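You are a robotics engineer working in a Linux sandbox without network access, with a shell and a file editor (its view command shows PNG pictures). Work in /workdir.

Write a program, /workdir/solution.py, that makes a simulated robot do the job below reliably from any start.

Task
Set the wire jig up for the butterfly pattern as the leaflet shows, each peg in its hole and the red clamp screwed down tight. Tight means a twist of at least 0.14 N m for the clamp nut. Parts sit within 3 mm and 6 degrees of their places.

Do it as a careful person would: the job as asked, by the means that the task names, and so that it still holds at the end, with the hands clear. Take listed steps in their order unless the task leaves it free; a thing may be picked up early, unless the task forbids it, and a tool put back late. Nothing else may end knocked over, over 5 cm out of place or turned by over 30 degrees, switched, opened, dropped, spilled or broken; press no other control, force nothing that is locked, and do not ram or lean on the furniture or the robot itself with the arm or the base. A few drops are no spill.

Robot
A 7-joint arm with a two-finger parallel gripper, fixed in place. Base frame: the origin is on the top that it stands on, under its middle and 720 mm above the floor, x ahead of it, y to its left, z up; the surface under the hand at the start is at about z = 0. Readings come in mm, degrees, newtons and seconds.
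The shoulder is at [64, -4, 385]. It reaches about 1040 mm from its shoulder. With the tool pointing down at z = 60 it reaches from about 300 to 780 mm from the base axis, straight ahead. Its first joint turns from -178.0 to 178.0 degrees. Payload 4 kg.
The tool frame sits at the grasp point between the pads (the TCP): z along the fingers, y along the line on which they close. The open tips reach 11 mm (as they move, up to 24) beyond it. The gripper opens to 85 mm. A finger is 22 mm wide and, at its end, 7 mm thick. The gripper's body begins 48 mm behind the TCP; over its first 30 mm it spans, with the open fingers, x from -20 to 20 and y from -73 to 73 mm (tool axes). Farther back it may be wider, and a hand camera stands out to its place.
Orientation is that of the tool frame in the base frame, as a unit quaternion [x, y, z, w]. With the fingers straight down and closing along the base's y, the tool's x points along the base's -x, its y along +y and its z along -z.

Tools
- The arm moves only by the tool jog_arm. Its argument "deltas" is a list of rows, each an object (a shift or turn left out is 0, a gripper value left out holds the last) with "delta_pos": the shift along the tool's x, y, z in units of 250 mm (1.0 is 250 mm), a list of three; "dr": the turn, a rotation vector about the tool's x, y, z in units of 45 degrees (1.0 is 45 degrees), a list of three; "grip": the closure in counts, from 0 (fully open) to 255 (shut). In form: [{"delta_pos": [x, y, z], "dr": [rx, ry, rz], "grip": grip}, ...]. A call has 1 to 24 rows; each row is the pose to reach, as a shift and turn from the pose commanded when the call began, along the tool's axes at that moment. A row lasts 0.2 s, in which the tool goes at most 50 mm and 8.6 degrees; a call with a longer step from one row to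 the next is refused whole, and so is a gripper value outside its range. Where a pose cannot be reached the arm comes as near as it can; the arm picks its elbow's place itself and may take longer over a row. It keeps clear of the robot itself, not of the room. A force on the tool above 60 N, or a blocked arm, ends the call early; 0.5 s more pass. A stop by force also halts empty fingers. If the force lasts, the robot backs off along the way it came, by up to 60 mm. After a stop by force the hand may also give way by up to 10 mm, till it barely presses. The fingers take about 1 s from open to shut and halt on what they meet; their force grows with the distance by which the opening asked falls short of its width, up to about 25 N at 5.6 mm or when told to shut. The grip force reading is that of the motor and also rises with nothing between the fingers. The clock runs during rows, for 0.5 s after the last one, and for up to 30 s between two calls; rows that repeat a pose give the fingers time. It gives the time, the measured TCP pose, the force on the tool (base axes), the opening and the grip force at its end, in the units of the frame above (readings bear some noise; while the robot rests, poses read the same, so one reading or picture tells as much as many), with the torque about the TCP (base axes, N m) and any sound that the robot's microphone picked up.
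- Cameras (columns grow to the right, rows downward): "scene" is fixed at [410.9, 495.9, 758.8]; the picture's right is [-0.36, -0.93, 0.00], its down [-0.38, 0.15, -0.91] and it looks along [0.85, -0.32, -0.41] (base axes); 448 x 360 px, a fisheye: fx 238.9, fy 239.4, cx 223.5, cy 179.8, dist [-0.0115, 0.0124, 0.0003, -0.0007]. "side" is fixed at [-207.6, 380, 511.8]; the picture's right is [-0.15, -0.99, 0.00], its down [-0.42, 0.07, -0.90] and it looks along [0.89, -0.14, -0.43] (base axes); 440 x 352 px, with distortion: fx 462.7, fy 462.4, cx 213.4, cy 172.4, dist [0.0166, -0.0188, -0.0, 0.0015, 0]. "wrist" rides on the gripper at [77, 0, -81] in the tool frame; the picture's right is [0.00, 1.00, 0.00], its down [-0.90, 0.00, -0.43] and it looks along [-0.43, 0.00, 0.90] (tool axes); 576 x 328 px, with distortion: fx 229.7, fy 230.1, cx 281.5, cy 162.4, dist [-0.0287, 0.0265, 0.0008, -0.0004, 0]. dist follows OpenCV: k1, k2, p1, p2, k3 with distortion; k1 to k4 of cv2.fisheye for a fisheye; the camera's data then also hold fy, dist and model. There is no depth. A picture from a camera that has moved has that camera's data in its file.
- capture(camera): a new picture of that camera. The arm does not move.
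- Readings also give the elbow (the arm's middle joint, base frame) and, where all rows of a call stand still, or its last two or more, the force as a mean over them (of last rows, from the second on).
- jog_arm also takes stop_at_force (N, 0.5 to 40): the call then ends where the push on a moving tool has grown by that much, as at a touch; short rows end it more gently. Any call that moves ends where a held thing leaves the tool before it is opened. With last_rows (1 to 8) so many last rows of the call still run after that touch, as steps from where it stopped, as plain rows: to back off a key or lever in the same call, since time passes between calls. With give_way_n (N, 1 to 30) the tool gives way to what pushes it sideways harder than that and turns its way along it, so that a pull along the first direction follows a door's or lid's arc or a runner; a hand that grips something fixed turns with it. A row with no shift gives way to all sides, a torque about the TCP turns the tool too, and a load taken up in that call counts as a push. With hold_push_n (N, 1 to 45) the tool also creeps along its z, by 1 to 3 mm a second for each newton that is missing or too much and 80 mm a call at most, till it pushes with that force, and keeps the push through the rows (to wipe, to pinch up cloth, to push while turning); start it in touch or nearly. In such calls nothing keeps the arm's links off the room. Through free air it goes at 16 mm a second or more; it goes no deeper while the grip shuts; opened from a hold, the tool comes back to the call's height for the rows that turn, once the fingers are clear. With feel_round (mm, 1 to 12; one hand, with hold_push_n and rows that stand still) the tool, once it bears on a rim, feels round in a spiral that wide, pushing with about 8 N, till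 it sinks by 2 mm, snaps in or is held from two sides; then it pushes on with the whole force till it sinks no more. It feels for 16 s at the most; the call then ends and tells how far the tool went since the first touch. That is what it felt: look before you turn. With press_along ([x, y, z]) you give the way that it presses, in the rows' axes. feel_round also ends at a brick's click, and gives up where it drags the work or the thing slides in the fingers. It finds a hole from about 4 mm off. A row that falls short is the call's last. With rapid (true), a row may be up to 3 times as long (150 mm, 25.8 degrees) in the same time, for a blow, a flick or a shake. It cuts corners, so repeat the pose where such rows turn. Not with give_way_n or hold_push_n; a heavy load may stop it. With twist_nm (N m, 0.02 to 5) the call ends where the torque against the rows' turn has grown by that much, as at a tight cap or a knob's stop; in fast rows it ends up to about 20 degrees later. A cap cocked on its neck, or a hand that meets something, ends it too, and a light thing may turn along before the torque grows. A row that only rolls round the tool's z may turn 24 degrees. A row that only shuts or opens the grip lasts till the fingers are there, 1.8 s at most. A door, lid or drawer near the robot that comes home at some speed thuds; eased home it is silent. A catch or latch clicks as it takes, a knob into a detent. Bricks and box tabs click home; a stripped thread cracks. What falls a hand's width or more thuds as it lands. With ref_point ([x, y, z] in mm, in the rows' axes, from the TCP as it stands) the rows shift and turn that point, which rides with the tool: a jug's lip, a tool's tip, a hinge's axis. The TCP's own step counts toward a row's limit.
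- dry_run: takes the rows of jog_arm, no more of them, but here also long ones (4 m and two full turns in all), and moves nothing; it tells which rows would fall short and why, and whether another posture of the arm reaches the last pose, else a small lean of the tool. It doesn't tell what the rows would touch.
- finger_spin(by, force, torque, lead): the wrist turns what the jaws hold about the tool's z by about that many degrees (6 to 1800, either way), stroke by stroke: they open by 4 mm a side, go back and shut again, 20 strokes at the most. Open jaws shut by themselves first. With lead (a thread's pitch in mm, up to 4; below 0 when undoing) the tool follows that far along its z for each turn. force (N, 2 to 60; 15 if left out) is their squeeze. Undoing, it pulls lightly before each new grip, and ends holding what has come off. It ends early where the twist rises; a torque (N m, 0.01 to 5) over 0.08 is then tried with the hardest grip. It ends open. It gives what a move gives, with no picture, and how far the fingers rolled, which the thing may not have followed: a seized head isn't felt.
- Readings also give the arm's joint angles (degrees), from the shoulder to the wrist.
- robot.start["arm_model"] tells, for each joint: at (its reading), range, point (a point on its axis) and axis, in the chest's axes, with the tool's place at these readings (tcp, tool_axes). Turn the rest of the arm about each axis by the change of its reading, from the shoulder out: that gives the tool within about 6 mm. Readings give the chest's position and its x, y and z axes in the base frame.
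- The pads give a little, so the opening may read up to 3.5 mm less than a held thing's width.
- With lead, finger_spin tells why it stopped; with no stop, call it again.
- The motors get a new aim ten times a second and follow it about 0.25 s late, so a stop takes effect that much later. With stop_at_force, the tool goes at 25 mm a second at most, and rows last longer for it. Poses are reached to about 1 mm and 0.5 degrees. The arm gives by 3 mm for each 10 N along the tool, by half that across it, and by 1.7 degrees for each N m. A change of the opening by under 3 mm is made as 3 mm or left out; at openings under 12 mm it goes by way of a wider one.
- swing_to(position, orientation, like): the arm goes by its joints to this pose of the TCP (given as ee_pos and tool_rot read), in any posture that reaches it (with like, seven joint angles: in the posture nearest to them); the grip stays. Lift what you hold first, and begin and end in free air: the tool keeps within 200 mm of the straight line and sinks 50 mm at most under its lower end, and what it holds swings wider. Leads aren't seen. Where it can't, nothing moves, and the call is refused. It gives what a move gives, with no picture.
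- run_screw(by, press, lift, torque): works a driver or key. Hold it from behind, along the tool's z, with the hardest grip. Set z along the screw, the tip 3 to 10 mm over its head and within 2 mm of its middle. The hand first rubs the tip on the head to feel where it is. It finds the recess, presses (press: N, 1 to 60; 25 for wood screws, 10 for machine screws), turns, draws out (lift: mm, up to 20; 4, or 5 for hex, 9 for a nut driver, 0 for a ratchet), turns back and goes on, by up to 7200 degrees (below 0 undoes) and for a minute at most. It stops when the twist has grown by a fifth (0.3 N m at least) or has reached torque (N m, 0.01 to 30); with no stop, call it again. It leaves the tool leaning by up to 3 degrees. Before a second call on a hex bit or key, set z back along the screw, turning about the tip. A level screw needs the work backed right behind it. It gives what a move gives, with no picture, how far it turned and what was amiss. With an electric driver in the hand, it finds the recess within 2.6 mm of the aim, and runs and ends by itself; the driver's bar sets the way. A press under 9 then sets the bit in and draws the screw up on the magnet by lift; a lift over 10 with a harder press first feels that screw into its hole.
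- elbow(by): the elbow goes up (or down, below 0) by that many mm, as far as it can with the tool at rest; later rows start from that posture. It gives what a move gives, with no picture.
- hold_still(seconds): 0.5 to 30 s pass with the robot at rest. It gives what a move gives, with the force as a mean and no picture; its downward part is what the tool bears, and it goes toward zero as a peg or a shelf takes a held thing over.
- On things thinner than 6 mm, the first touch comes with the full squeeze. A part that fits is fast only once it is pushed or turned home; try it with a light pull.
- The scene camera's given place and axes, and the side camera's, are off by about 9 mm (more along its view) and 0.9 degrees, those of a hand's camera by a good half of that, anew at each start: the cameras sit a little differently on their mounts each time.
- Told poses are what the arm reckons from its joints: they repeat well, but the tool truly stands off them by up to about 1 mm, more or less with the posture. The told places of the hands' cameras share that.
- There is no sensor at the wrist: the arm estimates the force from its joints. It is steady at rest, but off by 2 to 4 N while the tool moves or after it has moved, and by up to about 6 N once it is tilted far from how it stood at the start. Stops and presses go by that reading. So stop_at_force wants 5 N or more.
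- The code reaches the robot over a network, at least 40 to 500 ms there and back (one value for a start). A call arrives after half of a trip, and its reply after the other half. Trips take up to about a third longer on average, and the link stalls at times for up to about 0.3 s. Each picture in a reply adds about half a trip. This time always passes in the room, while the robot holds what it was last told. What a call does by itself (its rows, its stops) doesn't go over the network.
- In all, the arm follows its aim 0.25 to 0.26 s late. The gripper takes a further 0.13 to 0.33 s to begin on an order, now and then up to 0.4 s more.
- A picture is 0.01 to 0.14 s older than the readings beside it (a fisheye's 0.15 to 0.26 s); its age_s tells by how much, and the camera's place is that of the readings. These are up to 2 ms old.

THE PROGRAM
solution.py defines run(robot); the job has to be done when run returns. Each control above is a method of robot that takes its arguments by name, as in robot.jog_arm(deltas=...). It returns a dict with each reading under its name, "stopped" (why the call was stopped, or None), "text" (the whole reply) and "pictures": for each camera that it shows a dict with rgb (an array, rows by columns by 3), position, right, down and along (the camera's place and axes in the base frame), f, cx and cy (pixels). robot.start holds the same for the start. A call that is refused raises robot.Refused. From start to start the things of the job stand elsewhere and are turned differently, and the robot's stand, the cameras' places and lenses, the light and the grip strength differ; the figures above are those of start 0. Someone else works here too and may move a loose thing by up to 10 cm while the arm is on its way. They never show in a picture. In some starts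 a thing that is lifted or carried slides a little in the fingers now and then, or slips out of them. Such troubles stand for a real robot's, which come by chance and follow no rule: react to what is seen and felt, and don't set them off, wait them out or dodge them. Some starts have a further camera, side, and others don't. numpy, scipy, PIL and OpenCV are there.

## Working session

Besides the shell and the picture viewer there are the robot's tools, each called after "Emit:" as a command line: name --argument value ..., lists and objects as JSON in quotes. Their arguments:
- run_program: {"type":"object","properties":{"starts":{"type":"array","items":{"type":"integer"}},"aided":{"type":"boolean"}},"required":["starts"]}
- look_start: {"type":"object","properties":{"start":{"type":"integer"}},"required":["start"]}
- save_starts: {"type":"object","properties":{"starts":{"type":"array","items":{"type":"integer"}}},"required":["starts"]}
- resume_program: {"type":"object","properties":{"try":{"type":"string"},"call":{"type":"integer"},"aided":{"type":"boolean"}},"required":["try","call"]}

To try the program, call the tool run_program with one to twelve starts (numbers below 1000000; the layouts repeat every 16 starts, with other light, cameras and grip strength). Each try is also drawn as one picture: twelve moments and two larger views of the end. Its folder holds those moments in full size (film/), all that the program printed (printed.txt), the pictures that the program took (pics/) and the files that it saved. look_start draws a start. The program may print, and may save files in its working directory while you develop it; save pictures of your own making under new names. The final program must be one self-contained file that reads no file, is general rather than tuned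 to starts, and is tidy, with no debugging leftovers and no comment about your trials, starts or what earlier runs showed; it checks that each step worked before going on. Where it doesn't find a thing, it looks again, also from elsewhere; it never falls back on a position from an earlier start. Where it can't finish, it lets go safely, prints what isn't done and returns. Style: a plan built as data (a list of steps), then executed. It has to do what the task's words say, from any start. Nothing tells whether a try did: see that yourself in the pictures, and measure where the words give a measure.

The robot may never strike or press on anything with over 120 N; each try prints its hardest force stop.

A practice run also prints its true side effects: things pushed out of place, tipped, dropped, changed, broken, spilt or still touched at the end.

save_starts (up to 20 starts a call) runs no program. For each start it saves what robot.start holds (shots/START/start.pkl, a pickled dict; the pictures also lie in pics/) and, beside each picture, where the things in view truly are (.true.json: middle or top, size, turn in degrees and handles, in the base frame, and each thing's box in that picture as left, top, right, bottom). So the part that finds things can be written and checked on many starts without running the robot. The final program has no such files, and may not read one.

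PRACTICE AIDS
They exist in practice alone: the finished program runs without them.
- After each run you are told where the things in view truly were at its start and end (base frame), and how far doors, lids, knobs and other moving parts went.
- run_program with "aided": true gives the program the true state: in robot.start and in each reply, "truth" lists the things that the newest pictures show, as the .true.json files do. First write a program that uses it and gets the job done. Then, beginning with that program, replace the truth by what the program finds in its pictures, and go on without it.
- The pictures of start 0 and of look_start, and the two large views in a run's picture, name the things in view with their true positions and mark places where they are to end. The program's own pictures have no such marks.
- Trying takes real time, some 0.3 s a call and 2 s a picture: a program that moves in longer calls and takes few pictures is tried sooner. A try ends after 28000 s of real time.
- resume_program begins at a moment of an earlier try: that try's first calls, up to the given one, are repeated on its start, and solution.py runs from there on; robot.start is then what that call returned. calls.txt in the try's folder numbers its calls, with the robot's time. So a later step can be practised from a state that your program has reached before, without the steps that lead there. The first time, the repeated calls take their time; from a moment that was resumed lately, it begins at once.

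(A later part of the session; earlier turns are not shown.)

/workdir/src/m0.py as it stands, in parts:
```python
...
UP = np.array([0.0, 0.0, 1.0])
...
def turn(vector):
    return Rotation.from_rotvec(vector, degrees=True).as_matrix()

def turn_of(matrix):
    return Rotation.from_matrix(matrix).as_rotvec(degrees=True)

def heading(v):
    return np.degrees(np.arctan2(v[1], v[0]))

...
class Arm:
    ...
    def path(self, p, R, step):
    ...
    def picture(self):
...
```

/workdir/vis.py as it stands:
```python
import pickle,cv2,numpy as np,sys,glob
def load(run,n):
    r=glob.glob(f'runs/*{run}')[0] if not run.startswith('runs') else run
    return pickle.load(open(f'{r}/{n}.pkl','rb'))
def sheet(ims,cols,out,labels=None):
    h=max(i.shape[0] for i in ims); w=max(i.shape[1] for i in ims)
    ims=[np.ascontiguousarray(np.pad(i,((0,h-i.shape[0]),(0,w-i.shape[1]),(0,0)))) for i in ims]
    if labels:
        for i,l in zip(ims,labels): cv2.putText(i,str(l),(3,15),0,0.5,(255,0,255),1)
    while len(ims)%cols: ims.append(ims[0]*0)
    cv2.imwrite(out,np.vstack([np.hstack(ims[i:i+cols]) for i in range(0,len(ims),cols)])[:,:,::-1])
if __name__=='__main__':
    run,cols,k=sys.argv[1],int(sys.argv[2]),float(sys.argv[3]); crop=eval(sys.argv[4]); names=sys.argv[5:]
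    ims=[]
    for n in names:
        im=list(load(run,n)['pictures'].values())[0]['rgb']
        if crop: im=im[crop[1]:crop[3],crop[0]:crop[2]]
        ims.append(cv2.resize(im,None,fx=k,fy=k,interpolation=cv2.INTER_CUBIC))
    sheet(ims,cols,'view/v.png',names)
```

View /workdir/view/v.png

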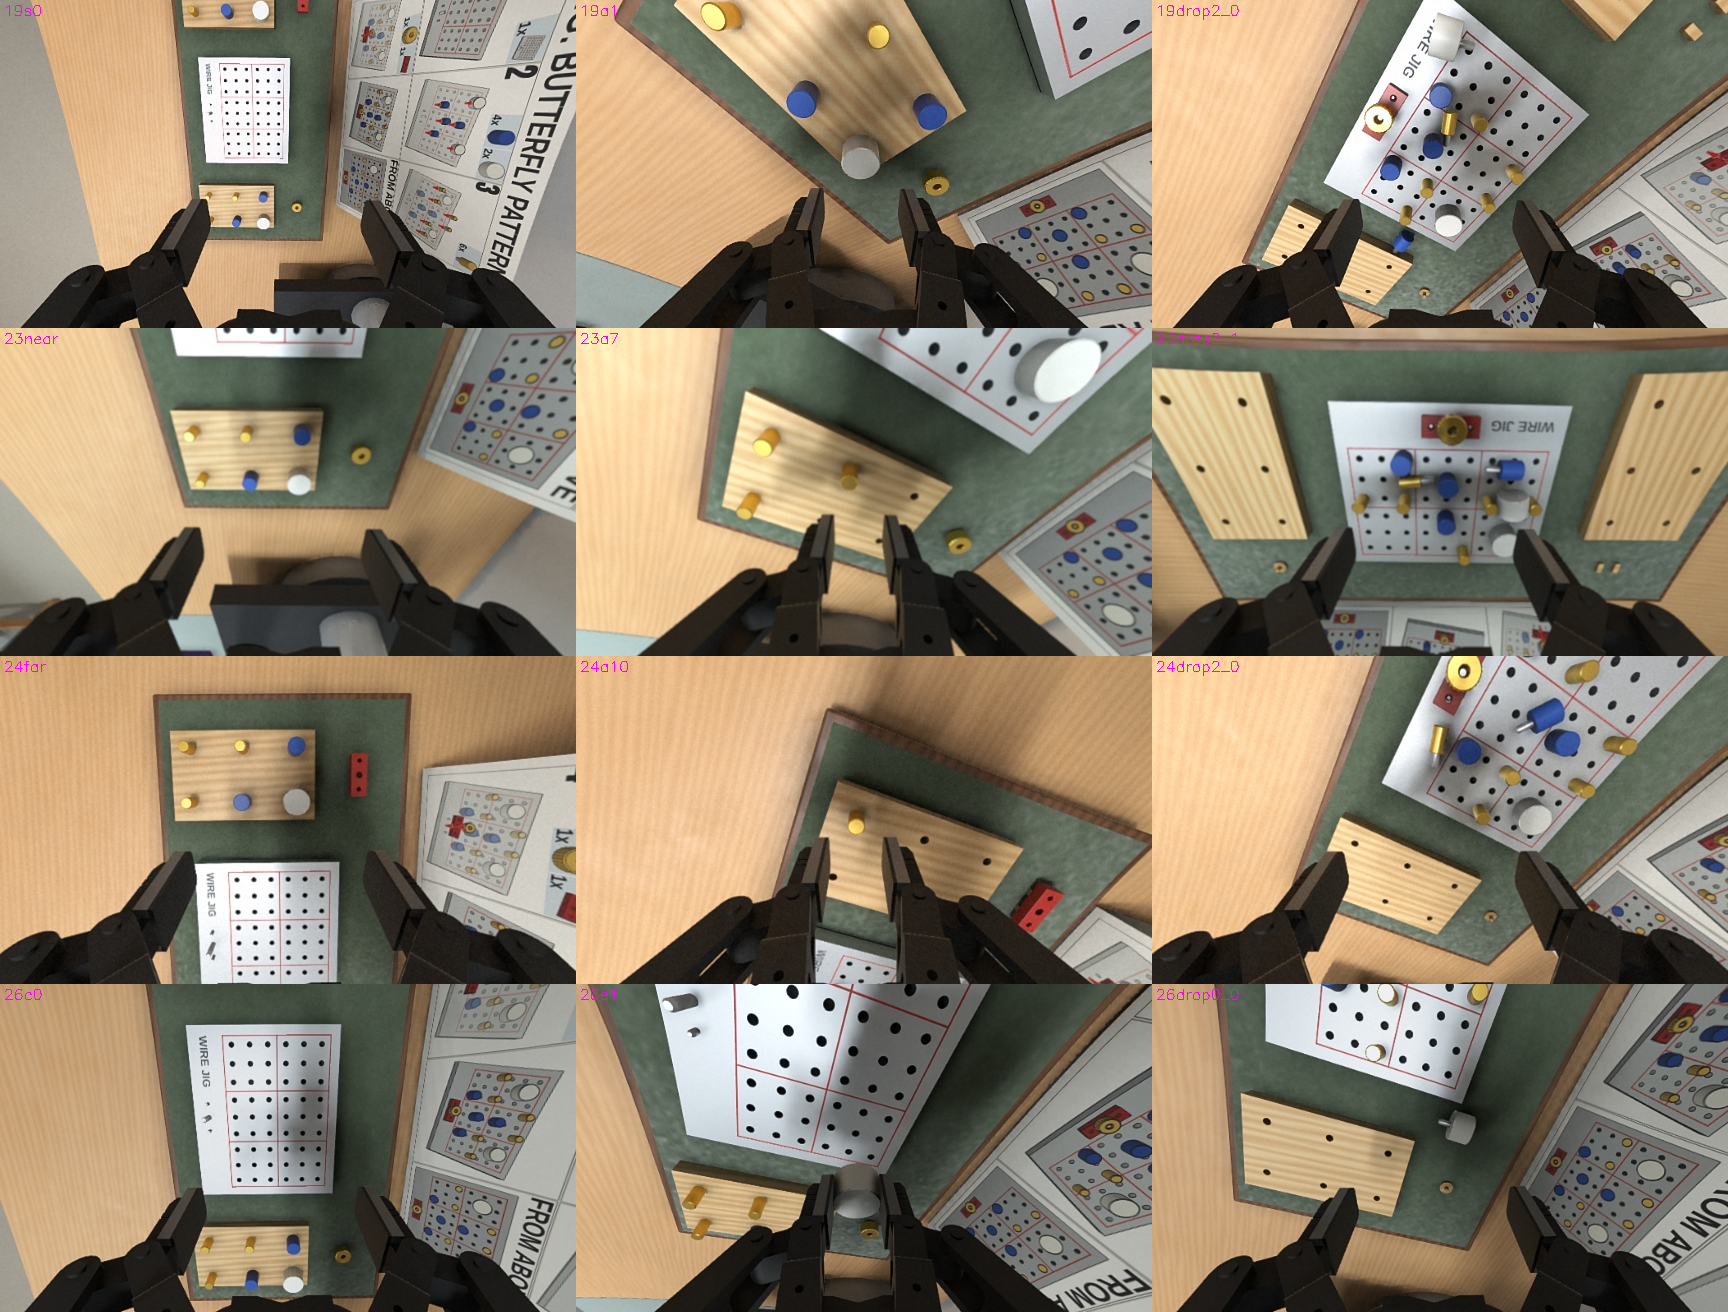

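Emit:
save_starts --starts '[16,17,18,19,20,21,22,23,24,25,26,27,28,29,30,31,1000,5001,77777,123456]'

```text
shots/16: start.pkl, pics/000_scene.true.json, pics/000_wrist.true.json, pics/000_side.true.json
shots/17: start.pkl, pics/000_scene.true.json, pics/000_wrist.true.json, pics/000_side.true.json
shots/18: start.pkl, pics/000_scene.true.json, pics/000_wrist.true.json, pics/000_side.true.json
shots/19: start.pkl, pics/000_scene.true.json, pics/000_wrist.true.json, pics/000_side.true.json
shots/20: start.pkl, pics/000_scene.true.json, pics/000_wrist.true.json, pics/000_side.true.json
shots/21: start.pkl, pics/000_scene.true.json, pics/000_wrist.true.json, pics/000_side.true.json
shots/22: start.pkl, pics/000_scene.true.json, pics/000_wrist.true.json, pics/000_side.true.json
shots/23: start.pkl, pics/000_scene.true.json, pics/000_wrist.true.json, pics/000_side.true.json
shots/24: start.pkl, pics/000_scene.true.json, pics/000_wrist.true.json, pics/000_side.true.json
shots/25: start.pkl, pics/000_scene.true.json, pics/000_wrist.true.json, pics/000_side.true.json
shots/26: start.pkl, pics/000_scene.true.json, pics/000_wrist.true.json, pics/000_side.true.json
shots/27: start.pkl, pics/000_scene.true.json, pics/000_wrist.true.json, pics/000_side.true.json
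shots/28: start.pkl, pics/000_scene.true.json, pics/000_wrist.true.json, pics/000_side.true.json
shots/29: start.pkl, pics/000_scene.true.json, pics/000_wrist.true.json, pics/000_side.true.json
start 30: the simulator could not run this start; take another
shots/31: start.pkl, pics/000_scene.true.json, pics/000_wrist.true.json, pics/000_side.true.json
shots/1000: start.pkl, pics/000_scene.true.json, pics/000_wrist.true.json, pics/000_side.true.json
shots/5001: start.pkl, pics/000_scene.true.json, pics/000_wrist.true.json, pics/000_side.true.json
shots/77777: start.pkl, pics/000_scene.true.json, pics/000_wrist.true.json, pics/000_side.true.json
shots/123456: start.pkl, pics/000_scene.true.json, pics/000_wrist.true.json, pics/000_side.true.json
```

```bash
cd /workdir; python3 - <<'E'
import pickle,numpy as np,glob,json
from scipy.spatial.transform import Rotation as Rot
np.set_printoptions(suppress=True,linewidth=200)
for s in [*range(16,32),1000,5001,77777,123456]:
    d=pickle.load(open(f'shots/{s}/start.pkl','rb')); p=d['pictures']['wrist']
    Rc=np.array([p['right'],p['down'],p['along']]).T; Rt=Rot.from_quat(d['tool_rot']).as_matrix()
    T={}
    for f in glob.glob(f'shots/{s}/pics/*.true.json'):
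        j=json.load(open(f)); j=j if isinstance(j,list) else j.get('things',j)
        for t in j: T[t['name']]=t
    print(s,(Rt.T@(p['position']-d['ee_pos'])).round(0),(Rt.T@Rc)[:,2].round(2),(Rt.T@Rc)[:,0].round(2),p['rgb'].shape[:2],p['f'],p['cx'],p['cy'],p['model'],p['dist'][:2],np.round(d['ee_pos']),len(d['pictures']),d['chest position'][2],[(t['centre'],t['yaw']) for k,t in T.items() if 'plate' in k])
E
```

```text
16 [ 76.  -1. -82.] [-0.43  0.    0.9 ] [ 0.  1. -0.] (328, 576) 229.7 281.5 162.4 radial [-0.0287  0.0265] [470. 273. 329.] 3 384.8 [([534.0, 173.0, 43.0], 180.0)]
17 [ 77.   1. -82.] [-0.43  0.    0.9 ] [ 0.  1. -0.] (328, 576) 229.7 281.5 162.4 radial [-0.0287  0.0265] [315. 350. 276.] 3 384.9 [([484.0, 173.0, 43.0], 180.0)]
18 [ 77.   0. -82.] [-0.43  0.    0.9 ] [ 0.  1. -0.] (328, 576) 229.7 281.5 162.4 radial [-0.0287  0.0265] [445. 118. 318.] 3 384.8 [([484.0, 223.0, 43.0], 180.0)]
19 [ 76.   1. -82.] [-0.43 -0.    0.9 ] [-0.  1.  0.] (328, 576) 229.7 281.5 162.4 radial [-0.0287  0.0265] [279. 466. 269.] 3 384.6 [([484.0, 273.0, 43.0], 180.0)]
20 [ 76.   1. -82.] [-0.43 -0.    0.9 ] [0. 1. 0.] (328, 576) 229.7 281.5 162.4 radial [-0.0287  0.0265] [540. -59. 365.] 3 384.8 [([534.0, 173.0, 43.0], 180.0)]
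21 [ 77.   0. -82.] [-0.43  0.    0.9 ] [ 0.  1. -0.] (328, 576) 229.7 281.5 162.4 radial [-0.0287  0.0265] [541. -53. 288.] 3 384.8 [([534.0, 223.0, 43.0], 180.0)]
22 [ 78.   0. -82.] [-0.43  0.    0.9 ] [ 0.  1. -0.] (328, 576) 229.7 281.5 162.4 radial [-0.0287  0.0265] [474. 267. 360.] 3 384.8 [([534.0, 173.0, 43.0], 180.0)]
23 [ 76.  -0. -82.] [-0.43  0.    0.9 ] [-0.  1. -0.] (328, 576) 229.7 281.5 162.4 radial [-0.0287  0.0265] [537.  88. 328.] 3 384.8 [([534.0, 123.0, 43.0], 180.0)]
24 [ 76.  -1. -82.] [-0.43  0.    0.9 ] [-0.  1. -0.] (328, 576) 229.7 281.5 162.4 radial [-0.0287  0.0265] [433.  53. 370.] 3 384.6 [([534.0, 173.0, 43.0], 180.0)]
25 [ 78.  -0. -82.] [-0.43 -0.    0.9 ] [-0.  1.  0.] (328, 576) 229.7 281.5 162.4 radial [-0.0287  0.0265] [445. 312. 355.] 3 384.7 [([534.0, 173.0, 43.0], 180.0)]
26 [ 76.  -1. -80.] [-0.43  0.    0.9 ] [-0.  1. -0.] (328, 576) 229.7 281.5 162.4 radial [-0.0287  0.0265] [223. 402. 321.] 3 384.9 []
27 [ 77.   1. -82.] [-0.43 -0.    0.9 ] [-0.  1. -0.] (328, 576) 229.7 281.5 162.4 radial [-0.0287  0.0265] [517. 168. 346.] 3 384.7 [([534.0, 173.0, 43.0], 180.0)]
28 [ 76.  -0. -82.] [-0.43  0.    0.9 ] [ 0.  1. -0.] (328, 576) 229.7 281.5 162.4 radial [-0.0287  0.0265] [408. 359. 290.] 3 384.8 [([534.0, 173.0, 43.0], 180.0)]
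29 [ 77.   0. -82.] [-0.43 -0.    0.9 ] [-0.  1. -0.] (328, 576) 229.7 281.5 162.4 radial [-0.0287  0.0265] [334. 429. 290.] 3 384.8 [([534.0, 173.0, 43.0], 180.0)]Traceback (most recent call last):
  File "<stdin>", line 5, in <module>
FileNotFoundError: [Errno 2] No such file or directory: 'shots/30/start.pkl'
```

```bash
cd /workdir; cat > src/v1.py <<'E'
from scipy.optimize import least_squares
from scipy.spatial import cKDTree

PITCH = 20.0
GRID = (9, 6)

class Pose:
    """A frame: its origin p and its axes R (columns), in the base frame."""

    def __init__(self, p, R):
        self.p, self.R = np.asarray(p, float), R

    def place(self, local):
        return np.asarray(local, float) @ self.R.T + self.p

    def local(self, points):
        return (np.asarray(points, float) - self.p) @ self.R

    def changed(self, change):
        return Pose(self.place(change[:3]), self.R @ turn(change[3:]))

    def times(self, other):
        return Pose(self.place(other.p), self.R @ other.R)

    def inverse(self):
        return Pose(-self.p @ self.R, self.R.T)


class View:
    """A picture of the hand camera with the camera's place."""

    def __init__(self, picture, mount_error=np.zeros(6), white=np.ones(3)):
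        self.rgb = picture['rgb'].astype(np.float32) / white.astype(np.float32)
        self.lens = np.array([[picture['f'], 0, picture['cx']], [0, picture['fy'], picture['cy']], [0, 0, 1]])
        self.dist = np.array(picture['dist'], float)
        axes = np.column_stack([picture['right'], picture['down'], picture['along']])
        self.told = Pose(picture['position'], Rotation.from_matrix(axes).as_matrix())
        self.camera = self.told.changed(mount_error)

    def pixels(self, points):
        c = self.camera.local(points)
        x, y = np.moveaxis(np.clip(c[..., :2] / np.maximum(c[..., 2:], 1.0), -2, 2), -1, 0)
        k1, k2, p1, p2, k3 = self.dist
        r2 = x * x + y * y
        k = 1 + r2 * (k1 + r2 * (k2 + r2 * k3))
        u = x * k + 2 * p1 * x * y + p2 * (r2 + 2 * x * x)
        v = y * k + 2 * p2 * x * y + p1 * (r2 + 2 * y * y)
        return np.stack([u, v], -1) * np.diag(self.lens)[:2] + self.lens[:2, 2]

    def on_level(self, pixels, height):
        flat = cv2.undistortPoints(np.array(pixels, float).reshape(-1, 1, 2), self.lens, self.dist)[:, 0]
        rays = np.c_[flat, np.ones(len(flat))] @ self.camera.R.T
        return self.camera.p + rays * ((height - self.camera.p[2]) / np.minimum(rays[:, 2], -0.05))[:, None]

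    def shows(self, pixels, margin=2):
        return np.all((pixels >= margin) & (pixels <= np.array(self.rgb.shape[1::-1]) - 1 - margin), axis=-1)

    def colours(self, points):
        return sample(self.rgb, self.pixels(points))


def sample(image, pixels):
    """Interpolates an image at pixels of any array shape."""
    limit = np.array(image.shape[1::-1]) - 1.001
    xy = np.clip(pixels, 0, limit)
    low = xy.astype(int)
    x, y = low[..., 0], low[..., 1]
    a, b = np.moveaxis(xy - low, -1, 0)
    if image.ndim == 3:
        a, b = a[..., None], b[..., None]
    return (image[y, x] * (1 - a) + image[y, x + 1] * a) * (1 - b) + (image[y + 1, x] * (1 - a) + image[y + 1, x + 1] * a) * b


def dark_spots(view):
    """The middles of small dark spots on a pale, colourless ground."""
    smooth = cv2.GaussianBlur(view.rgb, (0, 0), 0.6)
    grey = smooth.max(axis=2)
    disc = cv2.getStructuringElement(cv2.MORPH_ELLIPSE, (25, 25))
    ground = cv2.morphologyEx(grey, cv2.MORPH_CLOSE, disc)
    depth = 1 - grey / np.maximum(ground, 1)
    count, labels, boxes, _ = cv2.connectedComponentsWithStats(((depth > 0.42) & (ground > 35)).astype(np.uint8))
    spots = []
    for i in range(1, count):
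        x, y, w, h, area = boxes[i]
        if not (3 <= area <= 330 and 0.4 < w / h < 2.5 and area > 0.5 * w * h):
            continue
        if not view.shows(np.array([[x, y], [x + w, y + h]]), 3).all():
            continue
        window = np.s_[y - 3:y + h + 3, x - 3:x + w + 3]
        near = cv2.dilate((labels[window] == i).astype(np.uint8), np.ones((3, 3))) > 0
        around = np.median(smooth[window][~near], axis=0)
        if around.min() < 0.75 * around.max():
            continue
        weight = np.clip(1 - grey[window] / around.max() - 0.1, 0, 0.6) * near
        if weight.sum() > 0:
            rows, columns = np.indices(weight.shape)
            spots.append([x - 3 + np.average(columns, weights=weight), y - 3 + np.average(rows, weights=weight)])
    return np.reshape(spots, (-1, 2))


def hole_places(cells):
    return np.c_[(cells - (np.array(GRID) - 1) / 2) * PITCH, np.zeros(len(cells))]


def fit_holes(view, pose, spots, reach):
    """Fits an endless grid of holes, starting from pose. Gives the pose, the cells that fit and the scatter."""
    for limit in (reach, 2.0, 1.0):
        seen = pose.local(view.on_level(spots, pose.p[2]))
        if limit < reach:
            rays = seen - pose.local(view.camera.p)
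            seen = seen - rays * (seen[:, 2] / rays[:, 2])[:, None]
        cells = np.round(seen[:, :2] / PITCH + (np.array(GRID) - 1) / 2)
        places = hole_places(cells)
        good = (np.linalg.norm((seen - places)[:, :2], axis=1) < limit) & (np.abs(places).max(axis=1) < 200)
        if good.sum() < 10 or np.ptp(cells[good], axis=0).min() < 2:
            return None
        fit = least_squares(lambda x: (view.pixels(pose.changed(x).place(places[good])) - spots[good]).ravel(),
                            np.zeros(6), loss='soft_l1', f_scale=0.2)
        pose = pose.changed(fit.x)
    return pose, cells[good].astype(int), np.median(np.abs(fit.fun))


def greenness(rgb):
    return (rgb[..., 1] - np.maximum(rgb[..., 0], rgb[..., 2])) / (rgb[..., 1] + 8)


def find_plate(view, height):
    """The frame of the plate's grid of holes (y toward the stud) from a view of the whole plate, or None."""
    spots = dark_spots(view)
    if len(spots) < 20:
        return None
    flat = view.on_level(spots, height)[:, :2] @ [1, 1j]
    guesses = []
    for i, j in cKDTree(np.c_[flat.real, flat.imag]).query_pairs(1.25 * PITCH):
        if abs(flat[j] - flat[i]) > 0.75 * PITCH:
            cells = (flat - flat[i]) / (flat[j] - flat[i])
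            good = (abs(cells - np.round(cells)) < 0.15) & (abs(cells) < 3.3)
            guesses.append((good.sum(), i, j))
    for _, i, j in sorted(guesses, reverse=True)[:8]:
        origin, step = flat[i], flat[j] - flat[i]
        for span in (3.3, 6, 10):
            cells = (flat - origin) / step
            good = (abs(cells - np.round(cells)) < 0.2) & (abs(cells) < span)
            step, origin = np.linalg.lstsq(np.c_[np.round(cells[good]), np.ones(good.sum())], flat[good], rcond=None)[0]
        corner = view.camera.p + (np.array([origin.real, origin.imag, height]) - view.camera.p) * PITCH / abs(step)
        for quarter in range(4):
            R = turn((np.degrees(np.angle(step)) + 90 * quarter) * UP)
            pose = centred(view, Pose(corner - R @ hole_places(np.array([[4, 2]]))[0], R), spots)
            if pose and stud_side_ahead(view, pose):
                return pose
    return None


def centred(view, pose, spots):
    """Shifts a grid by whole holes onto the plate, if all four outer rows show."""
    fit = fit_holes(view, pose, spots, 4.0)
    if not fit or fit[0].R[2, 2] < 0.99:
        return None
    pose, cells, _ = fit
    shifts = np.mgrid[-9:10, -9:10].reshape(2, -1).T
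    counts = np.array([np.all((cells >= s) & (cells < s + GRID), axis=1).sum() for s in shifts])
    second, best = np.argsort(counts)[-2:]
    if counts[best] < max(22, counts[second] + 2):
        return None
    return Pose(pose.place([*shifts[best] * PITCH, 0]), pose.R)


def stud_side_ahead(view, pose):
    """The plate has a wide margin on the stud's side; at the same distance on the other side there is felt."""
    strip = np.array([[x, y, 0] for x in range(-90, 91, 10) for y in (84, 88, 92)])
    ahead, behind = (view.colours(pose.place(strip * [1, side, 1])) for side in (1, -1))
    return np.median(greenness(behind)) - np.median(greenness(ahead)) > 0.04


def follow_plate(view, pose, reach=4.0):
    """The plate's frame as this view shows it, if it is still about where it was, else None."""
    spots = dark_spots(view)
    fit = len(spots) >= 10 and fit_holes(view, pose, spots, reach)
    if not fit:
        return None
    found, cells, scatter = fit
    outside = np.any((cells < 0) | (cells >= GRID), axis=1).sum()
    if outside > 2 or scatter > 0.25 or np.linalg.norm(found.p - pose.p) > reach:
        return None
    return found


def calibrate(views, plates):
    """The error of the camera's told mount, and the plate's frame, from views of the plate from several sides."""
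    seen = [view.camera.inverse().times(plate) for view, plate in zip(views, plates)]

    def misfit(x):
        plate = plates[0].changed(x[6:])
        rest = [0.002 * x[:3], 0.02 * x[3:6]]
        for view, pose in zip(views, seen):
            off = plate.inverse().times(view.told.changed(x[:6]).times(pose))
            rest += [off.p, 2 * turn_of(off.R)]
        return np.concatenate(rest)

    fit = least_squares(misfit, np.zeros(12))
    return fit.x[:6], plates[0].changed(fit.x[6:]), np.abs(fit.fun).max()
E
cat > ds.py <<'E'
import glob,pickle,os,sys,re
import numpy as np
np.set_printoptions(suppress=True,linewidth=200,precision=2)
def code(*names):
    g={}
    exec(compile('\n'.join(open(f'/workdir/src/{n}.py').read() for n in names),'src','exec'),g); return g
def load(run,n): return pickle.load(open(f'{run}/{n}.pkl','rb'))
def names(run): return sorted((os.path.basename(f)[:-4] for f in glob.glob(run+'/*.pkl')),key=lambda n:os.path.getmtime(f'{run}/{n}.pkl'))
RUNS=sorted(glob.glob('/workdir/runs/009_*')+glob.glob('/workdir/runs/010_*')+glob.glob('/workdir/runs/011_*'))
E
cat > t4.py <<'E'
from ds import *
globals().update(code('m0','v1'))
import time
CAL={}
for run in RUNS:
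    views=[];plates=[]
    for n in ['s0','s1','c0','c1','c2','c3','c4']:
        if not os.path.exists(f'{run}/{n}.pkl'): continue
        d=load(run,n); v=View(d['pictures']['wrist']); t=time.time(); p=find_plate(v,40)
        if p is None: print('  no plate',n,len(dark_spots(v))); continue
        if n[0]=='c' or n=='s0' and '010' in run: views.append(v); plates.append(p)
    x,P,res=calibrate(views,plates)
    T=[t for t in d['truth'] if 'plate' in t['name']][0]
    g=np.array([[x_,y_,0] for x_ in range(-70,71,20) for y_ in range(-40,41,20)])
    w=np.median(np.concatenate([v.colours(p.place(g)) for v,p in zip(views,plates)]),axis=0)
    print(run[-8:],len(views),x,P.p-T['centre']+[0,14,3],turn_of(P.R),'res',round(res,2),w,round(time.time()-t,2))
    CAL[run]=(x,P,w/w.mean())
    out=[]
    for n in names(run):
        d=load(run,n); v=View(d['pictures']['wrist'],x,w/w.mean())
        if n[0] in 'eh':
            f=follow_plate(v,P)
            if f is None: out.append(f'{n}:NONE({len(dark_spots(v))})')
            else:
                if n[0]=='e': out.append(f'{n}:{(f.p-P.p).round(1)}'.replace(' ',''+',').replace(',,',','))
                P=Pose(f.p,turn(heading(f.R[:,0])*UP))
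    print('   ',' '.join(out))
pickle.dump({k:(x,(P.p,P.R),w) for k,(x,P,w) in CAL.items()},open('cal.pkl','wb'))
E
python3 t4.py
```

```text
  no plate s0 61
9_start1 5 [ -1.37  -4.03 -10.31   0.02  -0.45   0.18] [-0.55  1.23  0.46] [ 0.18  0.13 -0.19] res 0.41 [167.59 148.26 141.97] 0.07
    e0:[,0.5,-0.4,0.1] e1:[0.1,0.4,0.3] e2:[-0.2,-0.5,0.,] e3:[,0.,-0.2,-0.3] e4:[0.,0.7,0.,] e5:[,0.,-0.5,-0.1] e6:[0.9,0.4,0.5] e7:[-0.1,-0.2,0.2] e8:[0.1,0.2,0.3] e9:[,0.3,-0.4,-0.2] e10:[0.4,0.4,0.7] e11:[,0.2,-0.6,-0.1] end:[-0.3,0.3,0.3]
  no plate s1 80
_start13 5 [-0.93 -6.1  -3.96 -0.11 -0.04  0.46] [ 0.04 -0.84  0.46] [ 0.01  0.12 -0.05] res 0.49 [131.39 124.08 124.88] 0.07
    e0:[,0.2,0.3,-0.,] e1:[-0.,,0.1,0.3] e2:[,0.1,-0.,-0.3] e3:[,0.2,-0.3,0.,] e4:[-0.2,0.2,-0.,] h4:NONE(41) e5:NONE(40) e6:[,0.1,-0.,,0.3] e7:[-0.,0.,0.] e8:[-0.,,0.1,0.4] e9:[,0.2,-0.3,-0.1] e10:NONE(10) e11:[,0.2,-0.1,-0.4] e12:[0.1,0.,0.2] e13:[,0.3,-0.1,-0.1] end:[-0.1,0.2,-0.5]
  no plate s0 56
9_start2 5 [ 5.31 -1.39  2.59  0.32 -0.39  0.51] [-0.69 -0.07  0.25] [-0.01  0.17 -0.04] res 0.49 [175.06 158.84 157.25] 0.07
    e0:[0.3,0.2,0.,] e1:[-0.1,0.1,0.3] e2:[-0.,0.,-0.] e3:[,0.1,-0.1,0.1] e4:[0.3,0.3,0.7] e5:[,0.4,0.,-0.3] e6:[-0.2,0.1,0.2] e7:[-0.1,-0.2,-0.2] e8:[0.1,0.2,0.6] e9:[,0.1,-0.1,0.1] e10:NONE(20) e11:[,0.2,-0.1,-0.6] e12:[0.,0.3,0.3] e13:[,0.2,0.2,-0.1] end:[-0.2,-0.,-0.3]
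  no plate s0 18
  no plate s1 29
9_start5 5 [ 3.89 -2.81 -6.91  0.38 -0.36 -0.21] [-0.87  0.24 -0.52] [ 0.18  0.03 -0.26] res 0.68 [202.68 194.31 199.78] 0.07
    e0:[,0.2,-0.6,0.3] e1:[-0.1,0.7,0.2] e2:[-0.3,-0.9,0.2] e3:[-0.4,-0.1,-0.1] e4:[0.,0.2,0.1] e5:[-0.,-0.9,-0.2] e6:[0.9,0.2,0.5] e7:[,0.,-0.4,-0.1] e8:[-0.3,0.7,-0.,] e9:[-0.1,-0.5,0.1] e10:NONE(12) e11:[,0.1,-1.,-0.2] e12:[-0.3,0.8,-0.,] end:[,0.2,-0.1,-0.2]
_start19 5 [ -2.37   1.22 -10.34  -0.26   0.02  -0.56] [0.26 1.33 0.49] [0.19 0.03 0.24] res 0.47 [184.46 170.77 174.36] 0.07
    e0:[,0.1,-0.2,0.5] e1:[,0.,,0.6,-0.3] e2:[,0.2,-0.4,-0.1] e3:[-0.5,0.1,-0.2] e4:[,0.3,0.,-0.,] e5:[,0.1,0.3,-0.,] e6:[,0.1,-0.3,0.1] e7:[-0.3,0.2,-0.3] e8:[-0.1,-0.6,0.,] e9:[,0.3,0.6,-0.3] e10:[,0.,-0.4,0.2] e11:[-0.1,0.6,-0.3] e12:[,0.2,-0.4,0.3] e13:[,0.,-0.1,0.2] end:[-0.4,-0.1,-0.3]
  no plate s0 47
_start23 4 [-1.92  1.99 -4.34 -0.09  0.42 -0.91] [ 0.54  0.19 -0.67] [0.16 0.06 0.31] res 0.17 [157.52 160.95 164.75] 0.06
    e0:[-0.1,0.,,0.3] e1:[-1.9,-0.6,-0.3] e2:[,0.4,-0.2,0.,] e3:[-0.1,-0.1,-0.3] e4:[-0.,,0.1,0.3] e5:[,0.1,0.4,-0.1] e6:[,0.1,-0.3,0.4] e7:[-0.5,-0.1,-0.1] e8:[,0.2,-0.1,-0.2] e9:[0.2,0.1,0.1] e10:[,0.3,-0.4,0.6] e11:[-0.1,0.6,-1.,] e12:[,0.5,-0.4,0.5] e13:[,0.,-0.1,-0.,] end:[-0.2,0.1,-0.4]
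  no plate c2 99
_start24 4 [ 0.53  3.44  3.99 -1.04  0.27  0.32] [ 0.52 -0.03 -1.64] [ 0.17 -0.04 -0.16] res 0.38 [173.64 161.55 163.15] 0.07
    e0:[,0.2,-0.1,0.4] e1:[-0.7,-0.5,-0.3] e2:[0.4,0.7,0.1] e3:[-0.1,-0.3,-0.1] e4:[,0.,,0.,-0.2] e5:[-0.3,-0.4,0.2] e6:[,0.4,0.4,-0.4] e7:[,0.,-0.4,0.2] e8:[0.2,0.3,0.3] e9:[-0.4,-0.2,-0.4] e10:[0.3,0.5,0.,] e11:[-0.3,-0.6,0.2] e12:[0.1,0.4,0.1] e13:[-0.1,-0.5,0.1] end:[,0.4,0.5,-0.4]
_start26 5 [ -1.14  -0.55 -14.52   0.01   0.8    0.  ] [-0.71  0.34 -0.18] [0.07 0.12 0.56] res 0.38 [150.38 146.43 149.32] 0.07
    e0:[-0.1,-0.3,0.6] e1:[-0.1,0.9,-0.3] e2:[,0.9,-0.8,0.1] e3:[-1.1,-0.9,-0.2] e4:[,0.5,-0.,-0.,] e5:[,0.1,0.5,-0.1] e6:[-0.1,-0.7,0.4] e7:[-0.8,-0.6,-0.3] e8:[,0.2,-0.5,-0.1] e9:[0.3,0.6,0.2] e10:[,0.2,-1.,,0.3] e11:[,0.,,1.2,-0.8] e12:[,0.6,-0.8,0.5] e13:[,0.1,-0.1,-0.1] end:[-0.7,-0.,-0.5]
```

```bash
cd /workdir; cat > t5.py <<'E'
from ds import *
import vis
globals().update(code('m0','v1'))
ims=[];L=[]
for run,n in [('009_start13','s1'),('009_start5','s1'),('010_start23','s0'),('010_start24','c2'),('009_start13','e5'),('009_start2','e10')]:
    d=load('runs/'+run,n); v=View(d['pictures']['wrist']); im=cv2.resize(d['pictures']['wrist']['rgb'],None,fx=1.5,fy=1.5,interpolation=cv2.INTER_CUBIC)
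    for s in dark_spots(v): cv2.circle(im,tuple(int(round(a*1.5+.25)) for a in s),5,(255,0,255),1)
    ims.append(im);L.append(run+n)
vis.sheet(ims,2,'view/v.png',L)
E
python3 t5.py
```

```text
(no output)
```

View /workdir/view/v.png

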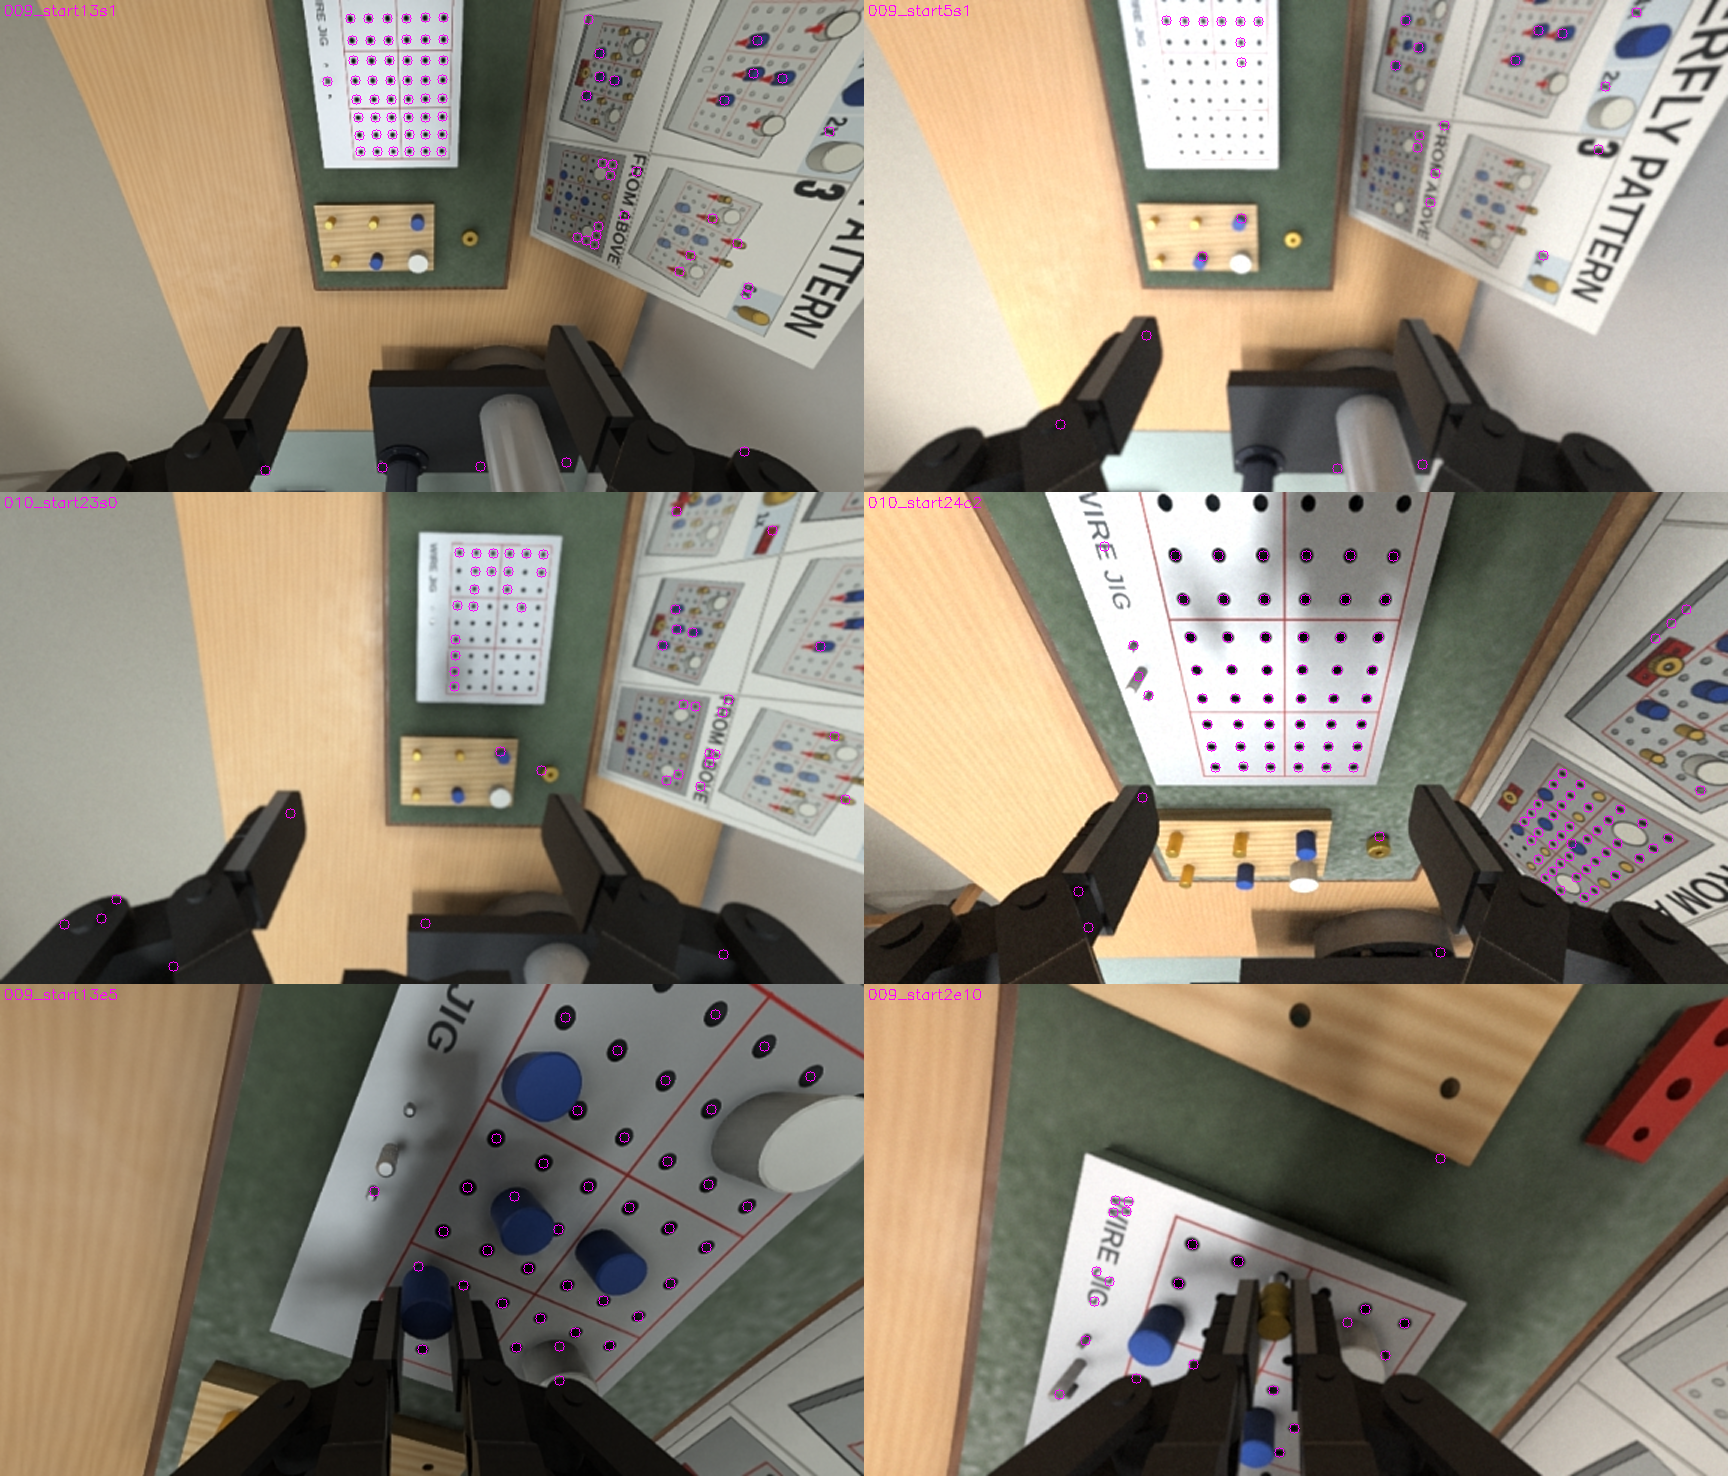

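```bash
cd /workdir; python3 - <<'E'
s=open('src/v1.py').read()
s=s.replace("""    count, labels, boxes, _ = cv2.connectedComponentsWithStats(((depth > 0.42) & (ground > 35)).astype(np.uint8))
""","""    dark = (depth > np.maximum(0.2, 0.55 * cv2.dilate(depth, np.ones((9, 9))))) & (ground > 35)
    count, labels, boxes, _ = cv2.connectedComponentsWithStats(dark.astype(np.uint8))
""")
s=s.replace("if around.min() < 0.75 * around.max():","if around.min() < 0.75 * around.max() or around.max() < 35:")
open('src/v1.py','w').write(s)
E
python3 t4.py | grep -v "^    e0" ; python3 t4.py | grep -o "[eh][0-9]*:NONE([0-9]*)" | tr '\n' ' '
cat > t6.py <<'E'
from ds import *
globals().update(code('m0','v1'))
CAL=pickle.load(open('cal.pkl','rb'))
import vis
ims=[];L=[]
for run in RUNS:
    x,(p,R),w=CAL[run]
    for n in ['a0','a1','a4','a7','a8','a10','a12','a13','h1','h11','h13']:
        if not os.path.exists(f'{run}/{n}.pkl'): ims.append(np.zeros((9,9,3),'u1')); L.append(''); continue
        d=load(run,n); v=View(d['pictures']['wrist'],x,w)
        T=[t for t in d['truth'] if 'jig' not in t['name']]
        t=min(T,key=lambda t:np.linalg.norm(v.pixels(t['centre'])-[281,165]))
        c=v.pixels(np.add(t['centre'],[0,0,6 if 'peg' in t['name'] else 0]))
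        im=cv2.getRectSubPix(v.rgb,(52,62),(float(c[0]),float(c[1])))
        ims.append(np.clip(cv2.resize(im,None,fx=3,fy=3,interpolation=cv2.INTER_CUBIC),0,255).astype('u1')); L.append(run[-2:]+n)
vis.sheet(ims,11,'view/v.png',L)
E
python3 t6.py
```

```text
9_start1 5 [ -1.34  -3.99 -10.3    0.03  -0.45   0.17] [-0.54  1.23  0.47] [ 0.17  0.13 -0.19] res 0.39 [167.59 148.25 142.05] 0.07
  no plate s1 177
_start13 5 [-0.93 -6.08 -3.96 -0.11 -0.04  0.47] [ 0.04 -0.83  0.47] [ 0.    0.11 -0.05] res 0.46 [131.39 124.07 124.84] 0.07
9_start2 5 [ 5.33 -1.35  2.59  0.33 -0.39  0.52] [-0.69 -0.06  0.26] [-0.01  0.16 -0.05] res 0.44 [175.06 158.85 157.25] 0.07
  no plate s1 104
9_start5 5 [ 4.09 -2.6  -6.89  0.44 -0.41 -0.21] [-0.86  0.24 -0.5 ] [ 0.25 -0.01 -0.28] res 0.69 [202.68 194.31 199.82] 0.07
_start19 5 [ -2.36   1.22 -10.34  -0.26   0.02  -0.56] [0.26 1.33 0.49] [0.19 0.03 0.24] res 0.48 [184.5  170.77 174.37] 0.07
_start23 5 [-1.65  1.99 -4.2  -0.06  0.32 -0.68] [ 0.53  0.22 -0.84] [0.06 0.01 0.06] res 0.75 [168.97 167.39 170.59] 0.07
  no plate c2 131
_start24 4 [ 0.52  3.45  3.97 -1.04  0.28  0.32] [ 0.51 -0.03 -1.62] [ 0.17 -0.04 -0.15] res 0.37 [173.66 161.54 163.16] 0.07
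_start26 5 [ -1.14  -0.54 -14.53   0.01   0.79   0.  ] [-0.71  0.35 -0.17] [0.07 0.12 0.56] res 0.38 [150.27 146.43 149.32] 0.07
h4:NONE(54) e5:NONE(46) e10:NONE(17) e10:NONE(22) e10:NONE(22) 
```

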